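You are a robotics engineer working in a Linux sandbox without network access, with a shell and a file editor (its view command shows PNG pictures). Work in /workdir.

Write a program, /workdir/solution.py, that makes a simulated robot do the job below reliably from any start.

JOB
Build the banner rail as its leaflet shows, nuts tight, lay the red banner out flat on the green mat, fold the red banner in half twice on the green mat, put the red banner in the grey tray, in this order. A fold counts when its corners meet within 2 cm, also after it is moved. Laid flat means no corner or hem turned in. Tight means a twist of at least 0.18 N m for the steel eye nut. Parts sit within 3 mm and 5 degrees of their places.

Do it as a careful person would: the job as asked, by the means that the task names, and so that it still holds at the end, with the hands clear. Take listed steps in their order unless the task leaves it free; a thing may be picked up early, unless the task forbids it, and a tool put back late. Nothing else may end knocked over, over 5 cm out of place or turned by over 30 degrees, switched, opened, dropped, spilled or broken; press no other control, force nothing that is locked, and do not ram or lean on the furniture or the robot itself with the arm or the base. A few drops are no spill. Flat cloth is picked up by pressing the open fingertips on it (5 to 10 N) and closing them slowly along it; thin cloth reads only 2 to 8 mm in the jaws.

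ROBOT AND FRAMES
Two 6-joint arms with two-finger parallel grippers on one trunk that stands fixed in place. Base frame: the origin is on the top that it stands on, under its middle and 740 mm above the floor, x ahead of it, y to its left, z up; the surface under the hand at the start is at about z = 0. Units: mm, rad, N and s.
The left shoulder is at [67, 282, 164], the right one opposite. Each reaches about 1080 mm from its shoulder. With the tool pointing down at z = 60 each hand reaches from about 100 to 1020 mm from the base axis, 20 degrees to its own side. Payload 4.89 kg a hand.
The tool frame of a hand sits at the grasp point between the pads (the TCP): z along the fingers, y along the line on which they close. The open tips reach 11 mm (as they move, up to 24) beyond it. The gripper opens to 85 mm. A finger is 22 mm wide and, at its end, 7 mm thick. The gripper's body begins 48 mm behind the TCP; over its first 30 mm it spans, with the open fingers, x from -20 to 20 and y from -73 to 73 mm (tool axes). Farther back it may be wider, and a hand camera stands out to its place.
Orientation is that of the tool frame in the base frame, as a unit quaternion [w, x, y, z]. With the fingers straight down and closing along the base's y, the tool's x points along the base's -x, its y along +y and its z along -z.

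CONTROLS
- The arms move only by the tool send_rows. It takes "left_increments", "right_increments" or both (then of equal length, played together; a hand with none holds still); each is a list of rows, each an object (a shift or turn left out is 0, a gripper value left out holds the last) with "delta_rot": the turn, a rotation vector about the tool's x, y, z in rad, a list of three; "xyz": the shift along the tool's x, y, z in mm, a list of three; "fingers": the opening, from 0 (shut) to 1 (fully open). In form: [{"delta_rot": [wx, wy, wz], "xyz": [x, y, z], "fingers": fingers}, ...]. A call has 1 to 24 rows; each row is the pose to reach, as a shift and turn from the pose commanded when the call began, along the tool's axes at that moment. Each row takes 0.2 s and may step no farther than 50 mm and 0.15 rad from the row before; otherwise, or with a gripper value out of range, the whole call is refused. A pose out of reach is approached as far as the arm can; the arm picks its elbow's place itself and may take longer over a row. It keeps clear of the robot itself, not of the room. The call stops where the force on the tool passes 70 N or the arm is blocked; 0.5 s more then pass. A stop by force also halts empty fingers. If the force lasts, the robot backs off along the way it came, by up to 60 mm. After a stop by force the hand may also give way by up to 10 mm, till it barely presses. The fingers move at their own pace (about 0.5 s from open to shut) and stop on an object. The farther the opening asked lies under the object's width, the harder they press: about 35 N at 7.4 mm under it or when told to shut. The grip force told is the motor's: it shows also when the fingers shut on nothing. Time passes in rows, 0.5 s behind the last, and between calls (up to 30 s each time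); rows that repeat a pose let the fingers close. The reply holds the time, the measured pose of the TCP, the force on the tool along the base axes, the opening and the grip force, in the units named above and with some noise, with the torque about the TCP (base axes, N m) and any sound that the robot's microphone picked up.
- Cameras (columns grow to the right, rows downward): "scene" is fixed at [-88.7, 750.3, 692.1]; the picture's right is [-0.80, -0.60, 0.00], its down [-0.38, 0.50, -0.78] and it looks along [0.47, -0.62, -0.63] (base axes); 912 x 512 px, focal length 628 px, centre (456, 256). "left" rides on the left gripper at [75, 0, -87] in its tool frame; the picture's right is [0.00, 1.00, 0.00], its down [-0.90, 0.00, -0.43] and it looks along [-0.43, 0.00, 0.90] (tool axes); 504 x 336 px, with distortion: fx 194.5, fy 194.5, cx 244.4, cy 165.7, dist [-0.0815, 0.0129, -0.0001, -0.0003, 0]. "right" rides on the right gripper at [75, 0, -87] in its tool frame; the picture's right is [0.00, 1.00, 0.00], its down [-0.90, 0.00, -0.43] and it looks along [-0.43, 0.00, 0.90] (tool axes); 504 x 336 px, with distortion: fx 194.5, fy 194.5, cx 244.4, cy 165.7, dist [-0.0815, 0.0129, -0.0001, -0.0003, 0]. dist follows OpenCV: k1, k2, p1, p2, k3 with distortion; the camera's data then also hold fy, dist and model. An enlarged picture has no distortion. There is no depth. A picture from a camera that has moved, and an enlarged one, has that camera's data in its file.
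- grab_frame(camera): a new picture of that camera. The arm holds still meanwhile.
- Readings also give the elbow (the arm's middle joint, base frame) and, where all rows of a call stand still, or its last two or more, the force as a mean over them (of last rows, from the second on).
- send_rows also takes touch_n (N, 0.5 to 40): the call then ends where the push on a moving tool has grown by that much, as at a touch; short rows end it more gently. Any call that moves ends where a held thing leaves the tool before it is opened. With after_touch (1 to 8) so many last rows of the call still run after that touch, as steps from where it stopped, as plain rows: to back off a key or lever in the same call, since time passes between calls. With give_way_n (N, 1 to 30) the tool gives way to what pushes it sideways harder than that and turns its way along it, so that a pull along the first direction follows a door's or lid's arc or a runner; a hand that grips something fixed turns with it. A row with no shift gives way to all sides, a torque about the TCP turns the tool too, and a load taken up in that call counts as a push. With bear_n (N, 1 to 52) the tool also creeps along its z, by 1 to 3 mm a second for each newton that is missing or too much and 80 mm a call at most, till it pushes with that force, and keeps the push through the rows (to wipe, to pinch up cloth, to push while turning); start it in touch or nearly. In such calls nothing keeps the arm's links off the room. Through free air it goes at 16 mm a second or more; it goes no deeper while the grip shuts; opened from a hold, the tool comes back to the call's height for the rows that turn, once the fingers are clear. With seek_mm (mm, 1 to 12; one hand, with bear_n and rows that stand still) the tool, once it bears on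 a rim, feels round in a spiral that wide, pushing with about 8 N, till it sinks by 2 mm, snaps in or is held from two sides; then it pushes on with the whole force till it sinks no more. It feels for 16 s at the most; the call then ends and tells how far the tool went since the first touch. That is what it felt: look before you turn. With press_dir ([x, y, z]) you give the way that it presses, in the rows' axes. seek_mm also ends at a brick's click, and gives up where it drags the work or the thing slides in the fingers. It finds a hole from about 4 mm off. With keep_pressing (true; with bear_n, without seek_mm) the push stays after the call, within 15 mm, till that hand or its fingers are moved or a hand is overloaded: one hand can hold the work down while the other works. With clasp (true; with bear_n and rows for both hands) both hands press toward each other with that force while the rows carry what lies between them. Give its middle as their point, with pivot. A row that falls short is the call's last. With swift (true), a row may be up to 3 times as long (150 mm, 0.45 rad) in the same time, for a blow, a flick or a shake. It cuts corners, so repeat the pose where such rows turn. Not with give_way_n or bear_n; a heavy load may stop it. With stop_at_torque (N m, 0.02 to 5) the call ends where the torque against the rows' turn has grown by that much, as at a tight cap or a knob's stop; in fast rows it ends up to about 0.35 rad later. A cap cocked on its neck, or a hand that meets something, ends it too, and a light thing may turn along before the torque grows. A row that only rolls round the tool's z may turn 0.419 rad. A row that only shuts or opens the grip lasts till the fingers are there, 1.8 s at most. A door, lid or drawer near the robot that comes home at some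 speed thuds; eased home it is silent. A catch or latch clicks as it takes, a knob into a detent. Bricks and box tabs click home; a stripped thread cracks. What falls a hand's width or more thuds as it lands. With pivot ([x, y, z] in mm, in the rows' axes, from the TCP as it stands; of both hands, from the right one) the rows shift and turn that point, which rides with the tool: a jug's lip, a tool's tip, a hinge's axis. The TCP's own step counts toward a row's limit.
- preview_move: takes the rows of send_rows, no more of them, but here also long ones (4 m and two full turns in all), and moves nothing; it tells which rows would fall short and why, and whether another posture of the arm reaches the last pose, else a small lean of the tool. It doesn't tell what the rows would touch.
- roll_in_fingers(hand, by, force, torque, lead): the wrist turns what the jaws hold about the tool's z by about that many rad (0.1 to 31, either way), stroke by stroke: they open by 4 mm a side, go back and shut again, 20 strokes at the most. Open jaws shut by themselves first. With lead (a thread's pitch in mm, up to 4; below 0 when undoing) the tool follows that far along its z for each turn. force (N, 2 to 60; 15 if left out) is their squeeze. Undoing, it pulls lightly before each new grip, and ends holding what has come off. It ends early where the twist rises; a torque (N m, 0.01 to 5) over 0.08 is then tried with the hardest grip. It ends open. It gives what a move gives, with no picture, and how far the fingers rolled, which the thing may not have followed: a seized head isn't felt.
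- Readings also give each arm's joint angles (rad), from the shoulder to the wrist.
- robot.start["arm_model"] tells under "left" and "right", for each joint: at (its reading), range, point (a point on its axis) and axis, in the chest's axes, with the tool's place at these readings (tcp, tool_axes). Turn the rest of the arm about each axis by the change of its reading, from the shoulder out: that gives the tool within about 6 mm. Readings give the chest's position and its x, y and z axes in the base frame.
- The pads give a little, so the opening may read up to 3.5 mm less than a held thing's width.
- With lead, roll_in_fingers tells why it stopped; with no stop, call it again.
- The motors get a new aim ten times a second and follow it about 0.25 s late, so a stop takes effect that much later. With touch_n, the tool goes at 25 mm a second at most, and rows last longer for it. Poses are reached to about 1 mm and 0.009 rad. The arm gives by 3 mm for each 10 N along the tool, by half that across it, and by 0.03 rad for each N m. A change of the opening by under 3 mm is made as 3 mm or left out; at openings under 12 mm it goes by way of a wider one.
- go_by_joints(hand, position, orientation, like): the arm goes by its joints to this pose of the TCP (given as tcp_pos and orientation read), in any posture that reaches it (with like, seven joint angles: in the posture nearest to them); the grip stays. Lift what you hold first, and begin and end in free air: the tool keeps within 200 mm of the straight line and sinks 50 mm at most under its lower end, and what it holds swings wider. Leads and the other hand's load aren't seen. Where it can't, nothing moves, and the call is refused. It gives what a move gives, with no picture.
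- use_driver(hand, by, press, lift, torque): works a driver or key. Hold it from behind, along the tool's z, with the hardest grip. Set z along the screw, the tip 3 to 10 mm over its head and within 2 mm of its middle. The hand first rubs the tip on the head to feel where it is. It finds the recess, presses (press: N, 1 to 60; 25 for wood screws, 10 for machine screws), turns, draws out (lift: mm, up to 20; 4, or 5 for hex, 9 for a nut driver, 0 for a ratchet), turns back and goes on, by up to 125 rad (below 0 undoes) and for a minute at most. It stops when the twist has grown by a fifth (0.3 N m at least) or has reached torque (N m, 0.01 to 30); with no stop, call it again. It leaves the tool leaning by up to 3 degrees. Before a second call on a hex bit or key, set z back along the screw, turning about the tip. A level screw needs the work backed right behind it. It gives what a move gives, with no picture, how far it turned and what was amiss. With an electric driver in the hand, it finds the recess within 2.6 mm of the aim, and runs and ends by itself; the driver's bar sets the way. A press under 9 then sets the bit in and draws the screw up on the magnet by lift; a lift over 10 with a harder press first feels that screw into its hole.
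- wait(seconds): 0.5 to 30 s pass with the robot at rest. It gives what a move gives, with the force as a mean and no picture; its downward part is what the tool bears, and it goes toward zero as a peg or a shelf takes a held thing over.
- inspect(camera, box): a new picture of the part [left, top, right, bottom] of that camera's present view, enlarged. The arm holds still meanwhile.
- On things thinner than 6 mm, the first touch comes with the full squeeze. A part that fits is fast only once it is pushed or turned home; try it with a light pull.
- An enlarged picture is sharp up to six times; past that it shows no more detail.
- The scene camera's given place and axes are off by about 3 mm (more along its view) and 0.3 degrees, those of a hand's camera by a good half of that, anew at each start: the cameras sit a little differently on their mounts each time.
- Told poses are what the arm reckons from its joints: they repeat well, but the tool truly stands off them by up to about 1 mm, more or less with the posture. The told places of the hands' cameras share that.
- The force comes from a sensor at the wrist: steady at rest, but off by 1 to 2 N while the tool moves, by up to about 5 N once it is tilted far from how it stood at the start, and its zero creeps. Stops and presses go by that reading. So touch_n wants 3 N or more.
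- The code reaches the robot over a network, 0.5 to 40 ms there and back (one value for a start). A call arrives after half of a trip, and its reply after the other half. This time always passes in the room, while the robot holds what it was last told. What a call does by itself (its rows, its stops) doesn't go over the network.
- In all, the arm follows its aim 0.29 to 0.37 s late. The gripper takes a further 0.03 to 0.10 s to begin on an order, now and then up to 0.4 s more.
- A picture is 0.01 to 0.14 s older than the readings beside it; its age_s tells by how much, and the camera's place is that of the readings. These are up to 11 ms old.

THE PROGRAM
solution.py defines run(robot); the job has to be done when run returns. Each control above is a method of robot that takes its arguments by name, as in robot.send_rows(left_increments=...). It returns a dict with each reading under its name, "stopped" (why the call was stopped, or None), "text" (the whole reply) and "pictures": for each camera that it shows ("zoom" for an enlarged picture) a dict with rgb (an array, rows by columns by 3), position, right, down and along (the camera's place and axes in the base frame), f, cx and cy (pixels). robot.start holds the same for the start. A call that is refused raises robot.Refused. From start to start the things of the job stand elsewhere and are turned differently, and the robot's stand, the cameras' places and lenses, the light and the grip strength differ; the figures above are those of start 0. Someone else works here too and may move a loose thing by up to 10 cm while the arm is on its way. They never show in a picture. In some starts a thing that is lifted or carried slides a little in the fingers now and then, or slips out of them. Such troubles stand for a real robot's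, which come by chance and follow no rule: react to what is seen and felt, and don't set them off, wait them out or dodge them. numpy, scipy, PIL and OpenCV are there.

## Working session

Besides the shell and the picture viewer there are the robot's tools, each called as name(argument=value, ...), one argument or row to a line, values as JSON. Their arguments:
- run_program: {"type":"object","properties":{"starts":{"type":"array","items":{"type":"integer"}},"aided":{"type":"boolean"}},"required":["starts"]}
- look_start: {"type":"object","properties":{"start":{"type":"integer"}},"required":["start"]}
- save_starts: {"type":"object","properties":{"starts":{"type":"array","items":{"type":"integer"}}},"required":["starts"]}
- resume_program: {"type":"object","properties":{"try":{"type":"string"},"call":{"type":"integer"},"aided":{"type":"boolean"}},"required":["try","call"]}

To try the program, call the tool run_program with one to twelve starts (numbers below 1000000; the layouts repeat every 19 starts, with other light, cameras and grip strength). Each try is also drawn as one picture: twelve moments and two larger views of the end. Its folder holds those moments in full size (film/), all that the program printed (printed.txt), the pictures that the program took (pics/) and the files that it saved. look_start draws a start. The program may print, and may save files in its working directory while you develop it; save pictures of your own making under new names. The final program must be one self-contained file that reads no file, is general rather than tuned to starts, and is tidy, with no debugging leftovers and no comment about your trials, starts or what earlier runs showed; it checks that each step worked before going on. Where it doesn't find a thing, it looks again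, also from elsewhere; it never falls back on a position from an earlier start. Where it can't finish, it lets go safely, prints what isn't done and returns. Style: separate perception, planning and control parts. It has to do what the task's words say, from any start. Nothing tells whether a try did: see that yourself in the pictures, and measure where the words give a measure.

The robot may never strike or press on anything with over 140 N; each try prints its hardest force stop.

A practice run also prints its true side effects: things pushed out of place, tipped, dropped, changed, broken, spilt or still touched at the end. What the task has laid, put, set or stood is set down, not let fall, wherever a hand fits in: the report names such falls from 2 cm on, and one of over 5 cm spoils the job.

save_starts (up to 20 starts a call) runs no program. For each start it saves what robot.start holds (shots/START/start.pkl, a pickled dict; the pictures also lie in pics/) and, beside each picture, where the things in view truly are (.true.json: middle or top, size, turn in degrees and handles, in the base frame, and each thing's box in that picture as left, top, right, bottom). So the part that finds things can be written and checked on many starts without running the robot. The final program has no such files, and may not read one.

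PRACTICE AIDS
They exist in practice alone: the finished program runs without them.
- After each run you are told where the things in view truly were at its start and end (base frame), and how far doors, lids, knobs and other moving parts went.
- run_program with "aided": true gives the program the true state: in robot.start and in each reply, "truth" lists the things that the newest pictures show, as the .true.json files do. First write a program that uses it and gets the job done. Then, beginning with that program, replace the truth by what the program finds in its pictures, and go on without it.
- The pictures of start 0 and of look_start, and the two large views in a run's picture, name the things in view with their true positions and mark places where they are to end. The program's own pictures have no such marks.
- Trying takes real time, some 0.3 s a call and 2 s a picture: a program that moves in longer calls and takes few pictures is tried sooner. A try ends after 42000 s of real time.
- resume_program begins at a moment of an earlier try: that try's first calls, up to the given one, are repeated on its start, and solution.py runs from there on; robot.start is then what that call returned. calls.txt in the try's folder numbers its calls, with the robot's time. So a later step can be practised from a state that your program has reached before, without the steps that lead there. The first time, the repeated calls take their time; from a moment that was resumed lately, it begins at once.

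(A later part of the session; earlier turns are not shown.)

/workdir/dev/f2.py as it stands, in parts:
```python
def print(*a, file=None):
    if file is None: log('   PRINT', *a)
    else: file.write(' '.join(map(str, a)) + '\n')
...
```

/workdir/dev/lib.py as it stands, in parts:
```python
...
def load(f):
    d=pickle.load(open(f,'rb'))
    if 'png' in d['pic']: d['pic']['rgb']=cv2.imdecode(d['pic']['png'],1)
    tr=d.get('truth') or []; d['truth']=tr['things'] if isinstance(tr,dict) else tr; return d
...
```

```bash
cd /workdir && cat dev/hooks.py dev/f2.py dev/v3.py dev/f4.py; cat dev/last.sh; cat dev/mk.sh; cat dev/f2a.py
```

```text
import pickle, time, sys, traceback
REAL_RUN = run
T0 = time.time(); PICN = [0]; TRUTH = {}
def log(*a):
    with open('log.txt', 'a') as f: print(*a, file=f)
def _who(skip=()):
    f = sys._getframe(2); names = []
    while f and len(names) < 2:
        n = f.f_code.co_name
        if n not in ('call', 'roll', 'play', 'follow', 'move', 'shift', 'travel', 'enlarge', 'spot', 'area', 'whole', 'reach', '<lambda>', '<listcomp>', '<genexpr>', '<dictcomp>', '_call', '_call2', '_w') : names.append(n)
        f = f.f_back
    return '<'.join(names)
def f1(v): return '(' + ','.join('%.1f' % x for x in v) + ')'
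LIMIT = [520]
_call0 = Arms.call; CALLN = [0]
def _call(self, control, **k):
    CALLN[0] += 1
    if self.state['time_s'] > LIMIT[0]: raise SystemError('dev time limit')
    try: r = _call0(self, control, **k)
    except Exception as e:
        log(CALLN[0], 'REFUSED', _who(), control, str(e)[:200]); raise
    tr = r.get('truth') or []
    tr = tr['things'] if isinstance(tr, dict) else tr
    TRUTH['now'] = tr
    if control in ('grab_frame', 'inspect'):
        pic = dict(r['pictures']['zoom' if control == 'inspect' else k['camera']]); PICN[0] += 1
        pic['png'] = cv2.imencode('.png', np.asarray(pic.pop('rgb')))[1]
        name = '%03d_%s' % (PICN[0], _who().split('<')[0])
        pickle.dump({'pic': pic, 'truth': tr, 'hand': k['camera'], 'mount': TRUTH.get('mount', {}).get(k['camera']), 'state': {a: b for a, b in self.state.items() if a not in ('pictures', 'truth', 'text', 'arm_model')}}, open(name + '.pkl', 'wb'))
        log(CALLN[0], '  pic', name)
    elif control == 'preview_move':
        if not r['text'].startswith('every'): log(CALLN[0], '  no', _who(), r['text'][:110].replace('\n', ' '))
    else:
        hs = [h for h in HANDS if h + '_increments' in k or k.get('hand') == h] or HANDS
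        opt = ' '.join('%s=%.2g' % (a, b) for a, b in k.items() if isinstance(b, (int, float)) and a != 'swift')
        for key in r:
            if 'sound' in key and r[key]: log('   SOUND', r[key])
        s = (r['stopped'] or ''); s = s.split('): ')[-1][:45] if s else ''
        log(CALLN[0], r['time_s'], _who(), opt, *['%s%s F%s T%.2f j%.2f w%.1f' % (h[0], f1(r[h + '_tcp_pos']), f1(r.get(h + '_mean force', r[h + '_ft_force'])), r[h + '_ft_torque'][2], r[h + '_joint angles'][-1], r[h + '_width']) for h in hs], ('STOP ' + s) if s else '')
    return r
Arms.call = _call
_eyes0 = Eyes.__init__
def _eyes(self, arms):
    _eyes0(self, arms); TRUTH['mount'] = self.mount
Eyes.__init__ = _eyes
def show(x):
    if isinstance(x, Sighting): return '[%s %s %.0f s%.2f]' % (x.kind, f1(x.xy), math.degrees(x.angle), x.score)
    if isinstance(x, Box): return '[box %s %.1f %s]' % (f1(x.xy), math.degrees(x.angle), f1(x.size))
    if isinstance(x, Grasp): return '[grasp %s %s o%.0f yaw%.2f lean%.2f>%.2f]' % (x.part.kind, x.hand, x.hold.offset, x.yaw, x.lean, x.towards)
    if isinstance(x, np.ndarray): return f1(x.ravel()[:12])
    if isinstance(x, (list, tuple)): return '(' + ' '.join(show(y) for y in x) + ')'
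    if isinstance(x, float): return '%.2f' % x
    return str(x)[:150]
def trace(owner, *names):
    for name in names:
        def make(fn, name):
            def _w(*a, **k):
                r = fn(*a, **k); log('   =', name, show(r)); return r
            return _w
        if owner is None: globals()[name] = make(globals()[name], name)
        else: setattr(owner, name, make(getattr(owner, name), name))
def truths(*keys):
    log('   truth', *['%s%s/%s/%s' % (t['name'].split()[-1], f1(t.get('centre', t.get('top'))), t.get('yaw'), t.get('tilt')) for t in TRUTH.get('now', []) if any(k in t['name'] for k in keys)])
def guarded(go):
    def run(robot):
        try: go(robot)
        except Exception: log(traceback.format_exc())
        log('real', time.time() - T0)
    return run

def print(*a, file=None):
    if file is None: log('   PRINT', *a)
    else: file.write(' '.join(map(str, a)) + '\n')

def print(*a, file=None):
    if file is None: log('   PRINT', *a)
    else: file.write(' '.join(map(str, a)) + '\n')
def banner():
    for t in TRUTH.get('now', []):
        if t['name']=='red banner': return t
def corners(): return np.array(banner()['own_corners'],float)
def spread():
    t=banner()
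    if not t: return -1
    c=corners(); return max(norm(a-b) for a in c for b in c)
def pairs():
    t=banner()
    if not t: return -1
    c=corners(); d=lambda i,j:norm(c[i]-c[j])
    return min(max(d(0,1),d(2,3)),max(d(0,3),d(1,2)))
def logc(tag):
    t=banner()
    if t: log('   C',tag,*[f1(c).replace('.0','') for c in t['own_corners']],'open',t['lies_open'],'top',t['top_z'])
def after(owner,name,fn):
    f0=getattr(owner,name)
    def _w(*a,**k):
        r=f0(*a,**k); fn(a,r); return r
    setattr(owner,name,_w)
def before(owner,name,fn):
    f0=getattr(owner,name)
    def _w(*a,**k):
        fn(a); return f0(*a,**k)
    setattr(owner,name,_w)
def showp(p): return '[%s %s in%.0f yaw%.2f]'%(p.hand[0],f1(p.spot),math.degrees(heading(p.inward)),p.yaw)
def _survey(a,r):
    logc('survey'); t=banner(); tag=''
    if t: tag='/S%.0f'%spread() if spread()<80 else '/P%.0f'%pairs() if pairs()<70 else '/o%.2f'%t['lies_open'] if isinstance(t['lies_open'],float) else ''
    log('   = STEP survey area %.2f%s'%(r.area/BANNER_SIZE.prod(),tag))
after(Fingers,'survey',_survey)
after(Sheet,'__init__',lambda a,r:log('   = sheet sides',f1(a[0].sides),'gaps',f1(a[0].gaps),'dents',f1(a[0].dents),'skew %.0f'%a[0].skew,*map(f1,a[0].corners)))
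before(Fingers,'pinch',lambda a:log('   = pinch',*map(showp,a[1])))
after(Fingers,'pinch',lambda a,r:logc('pinched %s'%r))
before(Fingers,'unpinch',lambda a:logc('laid'))
before(Fingers,'draw_off',lambda a:logc('laid'))
before(Fingers,'back_off',lambda a:logc('laid'))
after(Folder,'find_flap',lambda a,r:log('   = flap',f1(r.origin),'half %.1f'%r.half,f1(r.places['left']),'P%.0f'%pairs()))
before(Fingers,'slide',lambda a:log('   = slide',*['%s%s+%s'%(s.hand[0],f1(s.spot),f1(s.shift)) for s in a[1]]))
after(Spreader,'smooth',lambda a,r:r and log('   = '+a[0].tried[-1][:3].upper()))
after(Spreader,'tauten',lambda a,r:logc('taut %.0f'%r))
after(Spreader,'take_first_corner',lambda a,r:log('   = COR'))
after(Spreader,'take_opposite_corner',lambda a,r:log('   = OPP' if r else '   = NOOPP'))
after(Spreader,'take_next_corner',lambda a,r:log('   = NXT%.0f'%math.degrees(a[1].slant) if r else '   = NONXT'))
after(Spreader,'by_hem',lambda a,r:r and log('   = HEM%+d'%a[0].held_side))
after(Spreader,'look_from_left',lambda a,r:(logc('look'),r and log('   = tips',*['%s k%.1f d%.0f'%(f1(t.xy),cornerness(t),norm(at_height(t.xy,4)-a[0].fingers.tips('right'))) for t in r.tips()])))
before(Folder,'first_fold',lambda a:log('   = FLAT'))
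before(Folder,'second_fold',lambda a:log('   = FOLD2'))
before(Stower,'stow',lambda a:log('   = STOW'))
after(Stower,'survey',lambda a,r:(logc('tray'),log('   = END/S%.0f'%spread())))
VERB=[0]
_c1=Arms.call
def _call2(self,control,**k):
    r=_c1(self,control,**k)
    if VERB[0] and control=='send_rows': logc('v')
    return r
_call2.__name__='_call'
Arms.call=_call2
for o,n in ((Folder,'first_fold'),(Folder,'second_fold'),(Stower,'stow')):
    before(o,n,lambda a:VERB.__setitem__(0,1))
before(Fingers,'look_over',lambda a:VERB.__setitem__(0,0)); after(Stower,'find_tray',lambda a,r:VERB.__setitem__(0,1))
def shot(arms,tag,cams=('scene','left','right')):
    for cam in cams:
        r=arms.robot.grab_frame(camera=cam); cv2.imwrite('x_%03d_%s_%s.png'%(CALLN[0],tag,cam),np.asarray(r['pictures'][cam]['rgb'])[...,::-1])
def variants(robot): pass
def go(robot):
    arms=Arms(robot); eyes=Eyes(arms); scene=Scene(); variants(robot)
    arms.travel({'left':(vec(400,400,330),tool(0)),'right':OVERVIEW},330)
    view=eyes.whole('right'); scene.mat=mat=find_mat([view]); scene.leaflet=arms.leaflet=find_leaflet(view,mat)
    scene.tray=find_tray(view,beside(mat),vec(260,200)); log('mat',show(mat),'tray',show(scene.tray))
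    scene.rail=Box(on_mat(mat,0,335),0,RAIL_SIZE)
    BannerJob(arms,eyes,scene).do(); log('DONE')
LIMIT[0]=215
run=guarded(go)
def variants(robot):
    p=robot.start['right_tcp_pos']; k=int(round(p[0]*10)*7+round(p[2]*10)*3+round(p[1]*10))%4
    Stower.FORCE=(9.,18.)[k%2]; Stower.GRIP=((54,45),(70,62))[k//2]
    log('   = VAR%d'%k)
after(Fingers,'inner_share',lambda a,r:log('   = share %.2f'%r))
after(Fingers,'scoop',lambda a,r:(log('   = WID%.1f'%a[0].arms.width('right')),shot(a[0].arms,'scoop',('scene','right'))))
def _end(a,r): raise SystemError('end')
after(Stower,'survey',_end)
def _side(a):
    if a[0].arms.position('right')[1]<-380: shot(a[0].arms,'laid',('right',))
before(Fingers,'draw_off',_side)
LIMIT[0]=200
# full job with logs (after f2)
trace(None,'fit_part','find_bar','find_mat','find_leaflet','calibrate_mount')
trace(Bench,'choose_grasp','lower')
trace(RailBuilder,'fit_strip','fit_spacer','fit_nut','look_at_stud','measure_strip')
def _rail_done(a,r):
    sc=a[0].scene; log('mat',show(sc.mat),'tray',show(sc.tray)); log('   = RAIL'); LIMIT[0]=a[0].arms.state['time_s']+CLOTH_TIME[0]
CLOTH_TIME=[270]
after(RailBuilder,'build',_rail_done)
def go(robot):
    variants(robot); REAL_RUN(robot); log('DONE')
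LIMIT[0]=620
run=guarded(go)
#!/bin/sh
cd /workdir; date; R=$(ls -d runs/* | tail -1); awk '/come_down<scoop/{f=1} f' $R/log.txt | cut -c1-200; python dev/pk.py 4 0.75 $R/x_*.png $(ls $R/*survey.pkl | tail -1)
#!/bin/sh
cd /workdir; for m in "372 -100" "372 -150" "322 -150" "372 -50"; do echo "== $m"; python dev/mock.py $m $1; grep -E "= [A-Z]{3}|WARN|Error|PRINT|DONE|Failed|Mishap|File" /tmp/mock/log.txt | head -40 | cut -c1-150 | sed 's/STEP survey area//; s/   = //' | tr '\n' '|'; echo; done
import sys,glob,re
for R in sorted(glob.glob('/workdir/runs/%s_start*'%sys.argv[1])):
    L=open(R+'/log.txt').read().splitlines()
    ks=[i for i,l in enumerate(L) if '= FOLD2' in l]
    for k in ks[:1]:
        print('==',R[-3:],L[k-1].strip(),[l for l in L if l.startswith('mat')][0][4:25]); who=''
        for l in L[k+1:]:
            m=re.match(r'\d+ [\d.]+ (\S+)',l)
            if m: who=m.group(1).split('<')[0]; w=re.findall(r'w([\d.]+)',l)
            if l.startswith('   C v') or 'C survey' in l: print('  %-12s'%who,w[-1],' '.join(re.findall(r'\(\S+\)',l)))
            if 'C survey' in l: break
```

```bash
cd /workdir && ls runs | tail -30 | tr '\n' ' '; echo; grep -n -B8 -A6 "did not get where" runs/039_start193/log.txt | cut -c1-220 | head -40; grep -n -i "short\|keeps clear\|stopp" runs/039_start193/calls.txt | head; python dev/f2a.py 039 | head -60; cat dev/mock.py | head -80
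```

```text
038_start184 038_start185 038_start186 039_start191 039_start193 039_start202 039_start203 039_start204 039_start205 039_start207 039_start210 039_start212 039_start221 039_start224 039_start226 040_start191 041_start191 042_start191 043_start191 044_start191 045_start191 046_start191 047_start191 048_start191 049_start191 050_start191 051_start191 052_start191 053_start191 054_start191 
167-   C v (429,-234,24) (160,-259,25) (148,-277,30) (418,-240,26) open 0.09 top 240.0
168-105 159.3 carry<first_fold  l(469.4,33.2,30.8) F(-1.2,-0.4,0.5) T0.09 j0.24 w2.4 r(211.5,33.2,32.5) F(1.4,-0.8,1.6) T-0.12 j1.20 w2.4 
169-   C v (479,-180,4) (204,-176,8) (199,-179,11) (477,-182,5) open 0.5 top 25.0
170-   C laid (479,-180,4) (204,-176,8) (199,-179,11) (477,-182,5) open 0.5 top 25.0
171-106 161.3 draw_off<first_fold  r(211.1,68.7,98.3) F(0.9,-0.6,0.5) T-0.07 j1.22 w38.4 
172-   C v (479,-180,4) (204,-176,8) (199,-178,11) (477,-182,5) open 0.51 top 24.0
173-107 162.2 find_flap<fold  r(213.0,66.8,117.9) F(1.4,-0.3,0.5) T-0.15 j1.21 w85.2 
174-   C v (479,-180,4) (204,-176,8) (199,-178,11) (477,-182,5) open 0.51 top 24.0
175:   PRINT trying again: the right hand did not get where it was sent
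176-108 163.6 recover<do  l(467.9,24.5,102.5) F(-0.2,-0.2,-0.4) T0.00 j0.43 w2.4 
177-   C v (498,-153,3) (223,-162,8) (219,-164,11) (496,-155,4) open 0.47 top 95.0
178-109 164.9 recover<do  l(467.9,24.6,102.6) F(-0.3,0.0,-0.5) T0.00 j0.43 w44.4 r(213.0,66.9,117.8) F(1.4,-0.2,0.5) T-0.14 j1.21 w44.4 
179-   C v (498,-155,3) (223,-162,8) (219,-164,11) (496,-156,4) open 0.52 top 11.0
180-110 165.7 recover<do  l(467.9,24.7,104.8) F(-0.2,0.8,-0.2) T0.00 j0.43 w44.4 r(212.7,66.6,130.4) F(1.1,-0.4,0.6) T-0.08 j1.21 w44.4 
181-   C v (498,-155,3) (223,-162,8) (219,-164,11) (496,-156,4) open 0.52 top 11.0
== 191 = flap (534.3,-179.7,4.5) half 141.2 (199.8,9.1) P8 [box (376.0,-98.0) 90
  second_fold  85.3 (529,-182,4) (252,-178,4) (250,-181,6) (523,-180,9)
  carry        2.3 (531,-177,7) (254,-177,4) (252,-180,6) (524,-175,12)
  clamp        2.3 (533,-175,6) (256,-178,4) (254,-181,6) (526,-171,12)
  carry        2.9 (393,-184,140) (256,-178,4) (254,-181,6) (373,-171,135)
  carry        2.9 (262,-184,23) (256,-178,4) (254,-181,6) (256,-172,10)
  draw_off     37.7 (257,-181,9) (249,-173,4) (246,-174,6) (247,-169,7)
  back_off     38.5 (257,-181,9) (249,-173,4) (246,-174,6) (247,-169,7)
  look_over    44.7 (257,-181,9) (249,-173,4) (246,-174,6) (247,-169,7)
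== 202 = flap (526.8,-180.9,4.5) half 138.9 (200.9,9.4) P5 [box (371.0,-148.0) 9
  second_fold  85.3 (527,-180,4) (251,-176,4) (250,-180,6) (527,-181,8)
  carry        2.9 (529,-174,9) (254,-176,4) (253,-179,6) (527,-174,13)
  clamp        2.5 (531,-172,12) (267,-180,4) (268,-184,6) (526,-174,15)
  carry        2.5 (395,-179,142) (267,-180,4) (267,-183,6) (381,-175,146)
  carry        2.5 (257,-179,26) (267,-180,4) (267,-184,6) (247,-171,21)
  draw_off     38.5 (246,-176,7) (261,-179,4) (260,-181,6) (238,-169,4)
  back_off     38.2 (246,-176,7) (261,-179,4) (260,-181,6) (238,-169,4)
  look_over    44.3 (246,-176,7) (261,-179,4) (260,-181,6) (238,-169,4)
== 205 = flap (526.8,-180.3,4.5) half 137.3 (200.4,9.6) P7 [box (371.0,-96.0) 90
  second_fold  85.2 (527,-179,4) (250,-179,4) (251,-180,11) (525,-181,5)
  carry        2.4 (530,-172,7) (252,-179,4) (253,-180,11) (527,-170,10)
  clamp        2.4 (536,-165,5) (265,-183,4) (267,-184,11) (531,-169,10)
  carry        2.4 (399,-181,138) (265,-183,4) (268,-184,11) (397,-174,142)
  carry        2.4 (261,-181,25) (264,-183,4) (267,-184,12) (253,-172,26)
  draw_off     38.4 (253,-179,11) (257,-180,4) (259,-180,9) (241,-168,11)
  back_off     38.4 (253,-179,11) (257,-180,4) (259,-180,9) (241,-168,11)
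  look_over    44.4 (253,-179,11) (257,-180,4) (259,-180,9) (241,-168,11)
== 207 = flap (527.7,-183.3,4.5) half 140.8 (203.5,10.0) P15 [box (370.0,-100.0) 9
  second_fold  85.0 (526,-176,4) (250,-179,4) (248,-180,8) (521,-176,18)
  carry        2.5 (529,-170,10) (253,-179,4) (251,-180,9) (519,-175,23)
  clamp        2.5 (531,-167,11) (264,-183,4) (262,-184,9) (515,-175,20)
  carry        2.5 (399,-174,144) (264,-183,4) (262,-183,9) (370,-169,142)
  carry        2.5 (253,-177,22) (263,-183,4) (261,-183,8) (246,-165,9)
  draw_off     38.5 (246,-174,12) (256,-180,4) (254,-180,8) (236,-168,4)
  back_off     38.5 (246,-174,12) (256,-180,4) (254,-181,8) (236,-168,4)
  look_over    44.3 (246,-174,12) (256,-180,4) (254,-181,8) (236,-168,4)
== 210 = flap (530.2,-184.0,4.5) half 140.0 (204.0,11.8) P6 [box (373.0,-101.0) 9
  second_fold  85.2 (529,-180,4) (255,-178,4) (250,-180,6) (527,-180,6)
  carry        2.4 (532,-174,8) (258,-178,4) (253,-180,6) (528,-173,12)
  clamp        2.4 (532,-173,8) (258,-178,4) (253,-180,6) (527,-173,13)
  carry        2.4 (395,-181,141) (260,-178,4) (256,-180,6) (388,-175,142)
  carry        2.4 (256,-177,21) (257,-178,4) (252,-180,6) (252,-168,16)
  draw_off     38.4 (255,-177,11) (251,-174,4) (246,-175,6) (245,-166,7)
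  back_off     38.4 (255,-177,11) (251,-174,4) (246,-175,6) (245,-166,7)
  look_over    44.4 (255,-177,11) (251,-174,4) (246,-175,6) (245,-166,7)
== 221 = flap (526.9,-181.7,4.5) half 141.5 (201.9,8.0) P13 [box (368.0,-150.0) 9
  second_fold  85.1 (529,-180,4) (253,-177,4) (251,-179,6) (525,-179,16)
  carry        2.4 (532,-174,10) (255,-177,4) (254,-179,6) (527,-174,14)
  clamp        2.4 (533,-172,11) (267,-181,4) (266,-182,6) (526,-172,14)
  carry        2.4 (400,-179,147) (267,-180,4) (267,-182,6) (357,-159,137)
  carry        2.4 (251,-182,28) (267,-180,4) (266,-182,6) (241,-168,13)
  draw_off     38.4 (244,-180,6) (263,-179,4) (262,-179,6) (235,-170,4)
  back_off     38.4 (244,-180,6) (263,-179,4) (262,-179,6) (235,-170,4)
  look_over    44.5 (244,-180,6) (263,-179,4) (262,-179,6) (235,-170,4)
== 224 = flap (526.2,-183.6,4.5) half 140.6 (203.5,8.5) P23 [box (369.0,-102.0) 9
  second_fold  85.2 (526,-180,4) (250,-178,4) (252,-177,14) (517,-172,24)
  carry        2.4 (528,-173,9) (253,-177,4) (255,-176,14) (519,-176,20)
  clamp        2.8 (533,-168,8) (266,-182,4) (269,-180,14) (514,-176,18)
  carry        2.8 (401,-178,144) (266,-181,4) (269,-180,14) (359,-156,130)
  carry        2.8 (256,-181,29) (266,-182,4) (267,-182,11) (246,-164,7)
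"""Kinematic stand-in: catches typos, reach and hand-distance problems. usage: mock.py MX MY"""
import sys,os,pickle,numpy as np,cv2,math
from scipy.spatial.transform import Rotation as Ro
os.makedirs('/tmp/mock',exist_ok=True); os.chdir('/tmp/mock'); os.system('rm -f /tmp/mock/*')
G={}; exec(compile(open('/workdir/solution.py').read(),'sol','exec'),G)
M=np.array([float(sys.argv[1]),float(sys.argv[2])])
def rect(x0,x1,y0,y1): return [(x1,y1),(x0,y1),(x0,y0),(x1,y0)]
def eared(x0,x1,y0,y1,k,e):
    r=rect(x0,x1,y0,y1); c,p,n=map(np.array,(r[k],r[k-1],r[(k+1)%4])); u=lambda v:v/np.linalg.norm(v)
    return r[:k]+[tuple(c+u(p-c)*e),tuple(c+u(n-c)*e)]+r[k+1:]
SL=-20
EAR=int(os.environ.get('EAR',0))
STATES=[[(130,0),(130,70),(-40,130),(-60,60),(-150,0),(-30,-30),(-10,40)],[(0,215),(-60,155),(-30,-230),(30,-230),(60,155)],
 [(125,255),(-104,111),(-35,0),(-104,-110),(125,-253)],eared(-120,155,-175,259,EAR,int(os.environ.get("ES",25))),rect(-110,140,-175,259),rect(-130,145,-175,259),rect(-137+SL,138+SL,-172-M[1],45-M[1]),rect(-137+SL,SL,-172-M[1],38-M[1]),
 [tuple(np.array(p)+(424,-590)-M) for p in rect(-105,110,-68,69)]]
class Rob:
    Refused=ValueError
    def __init__(s):
        s.start=pickle.load(open('/workdir/shots/0/start.pkl','rb')); s.t=0; s.k=int(sys.argv[3]) if len(sys.argv)>3 else 0; s.lift=False
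        s.P={h:np.array(s.start[h+'_tcp_pos']) for h in('left','right')}; s.R={h:np.diag([-1.,1,-1]) for h in s.P}; s.W={h:85. for h in s.P}; s.n=0
    def reply(s,**k):
        r={'time_s':round(s.t,1),'stopped':None,'text':'every row','truth':[{'name':'grey tray','top':[424.0,-590.0,4.0],'yaw':-95.0}]}
        if os.environ.get('TRU'):
            q=np.array(STATES[s.k][:4],float)+M
            if s.k==6: q=q[[3,2,2,3]]
            if s.k==7: q=q[[3,3,3,3]]-np.array([[0,0],[3,0],[8,0],[20,0]])
            if s.k==8: q=q[[0,0,0,0]]-np.array([[0,0],[0,3],[0,8],[0,20]])
            r['truth'].append({'name':'red banner','own_corners':np.c_[q,np.full(4,4.)].tolist(),'lies_open':0.5,'top_z':5})
        for h in s.P:
            x,y,z,w=Ro.from_matrix(s.R[h]).as_quat()
            r.update({h+'_tcp_pos':list(s.P[h]),h+'_orientation':[w,x,y,z],h+'_ft_force':[0,0,0],h+'_ft_torque':[0,0,0],h+'_width':s.W[h],h+'_joint angles':[0]*7})
        r.update(k); return r
    def send_rows(s,left_increments=None,right_increments=None,**o):
        s.n+=1; rows={h:r for h,r in(('left',left_increments),('right',right_increments)) if r}; P0=dict(s.P); R0=dict(s.R); warn={}
        for i in range(len(next(iter(rows.values())))):
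            for h in rows:
                r=rows[h][i]; p=P0[h]+R0[h]@np.array(r['xyz']); R=R0[h]@Ro.from_rotvec(r['delta_rot']).as_matrix(); m=3 if o.get('swift') else 1
                a=Ro.from_matrix(s.R[h].T@R).as_rotvec()
                if np.linalg.norm(p-s.P[h])>50*m+.01 or (np.linalg.norm(a)>.15*m+1e-6 and np.abs(a[:2]).max()>1e-4): raise ValueError('step too long')
                s.P[h],s.R[h]=p,R
                if 'fingers' in r:
                    w=max(r['fingers']*85,3.4 if 'bear_n' in o or s.W[h]==3.4 or (s.k==6 and p[2]<60) else 0)
                    if s.W[h]==3.4 and w>3.4 and (h=='right' or s.k==1): s.k=min(s.k+1,len(STATES)-1)
                    if s.k==0 and s.W['right']==3.4 and p[2]>400: s.k=1
                    s.W[h]=w
                g=G['reach_margin'](h,p,R)
                if g<0: warn[h+' reach']=min(warn.get(h+' reach',0),round(g))
                g=G['wrist_roll'](h,p,R)
                if abs(g)>3: warn[h+' roll']=round(g,2)
            pts={h:s.P[h]+np.vstack([G['HAND_CORNERS'],[[0,0,24],[0,0,-180],[0,0,-242]]])@s.R[h].T for h in s.P}
            d=np.linalg.norm(pts['left'][:,None]-pts['right'][None],axis=2).min()
            if d<float(os.environ.get('NEAR',110)): warn['near']=min(warn.get('near',(999,)),(round(d),i,[int(v) for v in np.r_[s.P['left'],s.P['right']]]))
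            s.t+=.2
        if 'bear_n' in o:
            for h in rows: s.P[h]=s.P[h]+s.R[h][:,2]*(3+24*-s.R[h][2,2]-s.P[h][2])/s.R[h][2,2]
        if o.get('bear_n')==8 and np.abs(list(rows.values())[0][-1]['xyz']).max()>1: s.slides=getattr(s,'slides',0)+len(rows); s.k+=s.slides%2==0
        if warn: G['log']('   WARN',warn)
        s.t+=.5; return s.reply()
    def preview_move(s,**k): return {'text':'every row'}
    def wait(s,seconds): s.t+=seconds; return s.reply()
    def pic(s,cam,box=None):
        if cam=='scene': cam='right'
        R=s.R[cam]; ax=R@np.array([[0,1,0],[-.903,0,-.43],[-.43,0,.903]]).T; eye=s.P[cam]+R@np.array([75,0,-87.]); f,cx,cy=194.5,244.4,165.7
        if box:
            z=min(504/(box[2]-box[0]),336/(box[3]-box[1])); f*=z; cx=(cx-(box[0]+box[2])/2)*z+252; cy=(cy-(box[1]+box[3])/2)*z+168
        tex=np.full((1600,1200,3),(150,118,96),np.uint8); T=lambda q:np.round(np.array(q)+(200,900)).astype(np.int32)
        cv2.fillPoly(tex,[T(M+rect(-170,170,-280,280))],(50,125,95))
        c,sn=math.cos(-.09),math.sin(-.09); rot=np.array([[c,sn],[-sn,c]])
        cv2.fillPoly(tex,[T(np.array(rect(-161,161,-111,111))@rot+(424,-590))],(170,172,178))
        cv2.fillPoly(tex,[T(M+STATES[s.k])],(150,90,110))
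        u,v=np.meshgrid(np.arange(504)+.5,np.arange(336)+.5); d=np.stack([(u-cx)/f,(v-cy)/f,u*0+1],-1)@ax.T
        q=(eye+d*((4-eye[2])/np.minimum(d[...,2:],-1e-3))).astype(np.float32)
        rgb=cv2.remap(tex,q[...,0]+200,q[...,1]+900,1,borderMode=cv2.BORDER_REPLICATE)
        q=((eye+d*((36-eye[2])/np.minimum(d[...,2:],-1e-3)))[...,:2]-(424,-590))@rot.T
        rgb[(np.abs(q)<(161,111)).all(-1)&(np.abs(rgb.astype(int)-(150,90,110)).sum(-1)>20)]=(170,172,178)
        return dict(rgb=rgb,position=eye,right=ax[:,0],down=ax[:,1],along=ax[:,2],f=f,cx=cx,cy=cy)
    def grab_frame(s,camera): return s.reply(pictures={camera:s.pic(camera)})
    def inspect(s,camera,box): return s.reply(pictures={'zoom':s.pic(camera,box)})
G['LIMIT'][0]=900
G['run'](Rob())
```

```bash
cd /workdir && python - <<'E'
import json,glob
seen={}
for f in sorted(glob.glob('shots/*/pics/*scene.true.json')):
    s=int(f.split('/')[1]); t=json.load(open(f)); t=t['things'] if isinstance(t,dict) else t
    if s%19 in seen: continue
    seen[s%19]=[(x['name'],x.get('top',x.get('centre')),x.get('yaw')) for x in t if x['name'] in('grey tray','green mat')]
for k in sorted(seen): print(k,seen[k])
E
cat runs/054_start191/log.txt | cut -c1-190
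```

```text
0 [('green mat', [372.0, -100.0, 3.0], -90.0), ('grey tray', [327.0, -535.0, 4.0], -103.0)]
1 [('green mat', [372.0, -100.0, 3.0], -90.0), ('grey tray', [387.0, -535.0, 4.0], -96.0)]
2 [('green mat', [372.0, -100.0, 3.0], -90.0), ('grey tray', [452.0, -519.0, 4.0], -91.0)]
3 [('grey tray', [424.0, -590.0, 4.0], -95.0)]
4 [('green mat', [322.0, -150.0, 3.0], -90.0), ('grey tray', [346.0, -604.0, 4.0], -77.0)]
5 [('green mat', [372.0, -100.0, 3.0], -90.0), ('grey tray', [332.0, -533.0, 4.0], -93.0)]
6 [('green mat', [372.0, -50.0, 3.0], -90.0)]
7 [('green mat', [372.0, -100.0, 3.0], -90.0), ('grey tray', [389.0, -511.0, 4.0], -88.0)]
8 [('green mat', [322.0, -150.0, 3.0], -90.0), ('grey tray', [380.0, -557.0, 4.0], -87.0)]
9 [('green mat', [372.0, -100.0, 3.0], -90.0), ('grey tray', [382.0, -515.0, 4.0], -91.0)]
10 [('green mat', [372.0, -100.0, 3.0], -90.0), ('grey tray', [331.0, -548.0, 4.0], -96.0)]
11 [('green mat', [372.0, -100.0, 3.0], -90.0), ('grey tray', [443.0, -546.0, 4.0], -91.0)]
12 [('green mat', [372.0, -150.0, 3.0], -90.0), ('grey tray', [401.0, -581.0, 4.0], -84.0)]
13 [('green mat', [322.0, -150.0, 3.0], -90.0), ('grey tray', [319.0, -582.0, 4.0], -82.0)]
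14 [('green mat', [322.0, -150.0, 3.0], -90.0), ('grey tray', [358.0, -594.0, 4.0], -96.0)]
15 [('green mat', [372.0, -100.0, 3.0], -90.0), ('grey tray', [465.0, -526.0, 4.0], -78.0)]
16 [('green mat', [372.0, -100.0, 3.0], -90.0), ('grey tray', [461.0, -539.0, 4.0], -93.0)]
17 [('green mat', [372.0, -100.0, 3.0], -90.0), ('grey tray', [475.0, -522.0, 4.0], -70.0)]
18 [('green mat', [372.0, -100.0, 3.0], -90.0), ('grey tray', [329.0, -503.0, 4.0], -95.0)]
1   pic 001___init__
2   pic 002___init__
3   pic 003_setup
4 132.3 look_over<survey  l(402.4,339.7,279.3) F(0.4,0.5,-0.3) T0.02 j-0.16 w44.5 r(352.2,-100.2,369.8) F(-0.3,-0.1,0.1) T-0.02 j0.52 w44.7 
5   pic 004_survey
   C survey (257,-181,9) (249,-173,4) (246,-174,6) (247,-169,7) open 0.26 top 22.0
   = STEP survey area 0.27/S16
   = sheet sides (221.6,140.9,222.3,143.5) gaps (2.9,1.3,7.0,2.6) dents (1.9,1.2,2.0,1.8) skew 7 (396.3,44.0) (255.4,44.0) (248.5,-178.2) (391.9,-177.5)
6 134.5 look_over<find_tray  l(402.4,339.7,280.4) F(0.0,0.2,-0.3) T0.02 j-0.17 w44.5 r(410.8,-530.5,338.3) F(0.3,-0.3,-0.1) T-0.01 j-0.68 w44.7 
7   pic 005_find_tray
come_down<scoop None
8 136.8 stow<go  l(356.2,-61.5,80.2) F(-0.7,0.6,-0.5) T0.05 j2.27 w85.3 r(352.9,-202.9,108.5) F(-1.1,3.0,-0.1) T0.10 j-0.99 w84.8 
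   C v (257,-181,9) (249,-173,4) (246,-174,6) (247,-169,7) open 0.26 top 22.0
9 138.2 stow<go  l(356.8,-78.8,24.6) F(-0.4,1.2,-1.1) T0.05 j2.29 w85.3 r(353.2,-202.8,39.2) F(-1.1,1.3,-0.1) T-0.01 j-0.99 w44.7 
   C v (257,-181,9) (249,-173,4) (246,-174,6) (247,-169,7) open 0.26 top 22.0
10 140.1 press<stow bear_n=7 l(356.1,-81.3,17.8) F(-0.3,2.1,3.5) T-0.02 j2.29 w85.5 
   C v (257,-181,9) (249,-173,4) (246,-174,6) (247,-169,7) open 0.26 top 23.0
sunk (-0.3,-1.2,-4.0)
11 142.6 stow<go  l(335.6,-78.6,28.7) F(0.6,2.1,5.6) T-0.02 j2.32 w41.1 
   C v (260,-182,9) (252,-174,4) (249,-174,6) (251,-170,7) open 0.23 top 36.0
12 144.6 stow<go  r(329.4,-167.5,39.3) F(-0.1,2.4,0.0) T0.13 j-0.91 w44.7 
   C v (259,-181,9) (252,-173,4) (249,-174,6) (251,-169,7) open 0.22 top 36.0
13 147.1 stow<go  r(273.0,-156.6,39.4) F(-1.1,2.2,0.1) T0.05 j-0.89 w44.7 
   C v (246,-169,28) (249,-164,5) (240,-163,14) (243,-159,15) open 0.22 top 36.0
14 154.2 stow<go  r(280.3,-166.5,30.3) F(-1.4,2.2,0.4) T0.02 j-0.92 w6.0 
   C v (252,-174,24) (247,-164,10) (244,-168,13) (246,-165,14) open 0.22 top 40.0
   = WID6.0
15 155.7 stow<go  l(334.5,-78.4,116.0) F(-0.6,1.1,-1.1) T0.04 j2.33 w55.9 
   C v (252,-174,24) (247,-164,10) (244,-168,13) (246,-165,14) open 0.24 top 41.0
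[[-0.81, 0.0, -0.58], [-0.58, 0.0, 0.81], [0.0, 1.0, -0.0]]
16 157.8 stow<go  l(401.7,339.7,280.1) F(0.2,0.4,-0.2) T0.00 j-0.17 w43.9 
   C v (252,-174,24) (247,-164,10) (244,-168,13) (246,-165,14) open 0.24 top 41.0
17 161.4 carry<stow  r(323.0,18.5,294.3) F(-1.3,1.9,-0.4) T0.14 j0.50 w4.4 
   C v (294,20,300) (285,13,286) (281,17,290) (286,19,289) open 0.09 top 301.0
18 165.8 stow<go  r(330.6,-552.9,294.7) F(0.1,0.2,0.1) T-0.10 j-1.96 w4.4 
   C v (327,-582,300) (328,-590,285) (327,-594,290) (325,-589,288) open 0.09 top 301.0
19 170.7 carry<stow  r(486.2,-570.4,42.7) F(-3.3,-0.1,8.5) T0.06 j-1.80 w4.4 
   C v (484,-600,49) (481,-607,33) (481,-611,38) (479,-606,36) open 0.23 top 50.0
20 175.4 stow<go  r(513.3,-572.5,130.8) F(-0.8,0.3,-0.5) T0.03 j-1.79 w38.5 
   C v (507,-601,13) (504,-604,5) (505,-611,6) (500,-607,8) open 0.24 top 40.0
   C off (507,-601,13) (504,-604,5) (505,-611,6) (500,-607,8) open 0.24 top 40.0
21 177.5 look_over<survey  l(401.7,339.5,279.7) F(0.3,0.2,-0.2) T0.00 j-0.16 w43.9 r(440.0,-533.6,299.9) F(0.2,-0.7,0.3) T-0.01 j-0.63 w44.5 
22   pic 006_survey
   C tray (507,-601,13) (504,-604,5) (505,-611,6) (500,-607,8) open 0.24 top 40.0
   = END/S12
real 543.6143310070038
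```

```bash
cd /workdir; ls runs/039_start193 | head -5; sed -n '105,112p' runs/039_start193/calls.txt | cut -c1-400; for s in 203 204; do grep -B4 "did not get where" runs/039_start$s/log.txt | grep -v "C v" | cut -c1-200 | head -8; done; grep -A3 "draw_off<first_fold" runs/039_start191/log.txt | cut -c1-200
```

```text
001___init__.pkl
002___init__.pkl
003_go.pkl
004_survey.pkl
005_expect_unmoved.pkl
105 159.3 s send_rows
106 161.3 s send_rows
107 162.2 s send_rows
108 163.6 s send_rows
109 164.9 s send_rows
110 165.7 s send_rows
111 168.5 s send_rows
112 169.9 s send_rows
108 169.1 draw_off<first_fold  r(210.3,68.4,99.5) F(1.5,-0.5,-0.6) T-0.11 j1.22 w38.4 
109 170.5 find_flap<fold  r(211.9,66.3,114.7) F(1.5,-0.7,-0.7) T-0.11 j1.21 w84.7 
   PRINT trying again: the right hand did not get where it was sent
68 109.0 draw_off<first_fold  r(208.8,68.5,97.9) F(-0.6,-0.2,-1.0) T0.06 j1.22 w38.4 
69 110.5 find_flap<fold  r(210.2,67.5,109.0) F(-0.1,0.1,-1.4) T0.04 j1.22 w85.2 
   PRINT trying again: the right hand did not get where it was sent
60 105.2 draw_off<first_fold  r(265.5,68.4,99.1) F(0.9,0.0,-0.2) T-0.12 j1.14 w38.5 
   C v (529,-182,4) (252,-178,4) (250,-181,6) (523,-181,9) open 0.52 top 26.0
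61 106.8 find_flap<fold  r(395.6,-150.2,294.7) F(-0.1,-0.1,0.2) T-0.01 j0.36 w85.3 
   C v (529,-182,4) (252,-178,4) (250,-181,6) (523,-180,9) open 0.52 top 26.0
```

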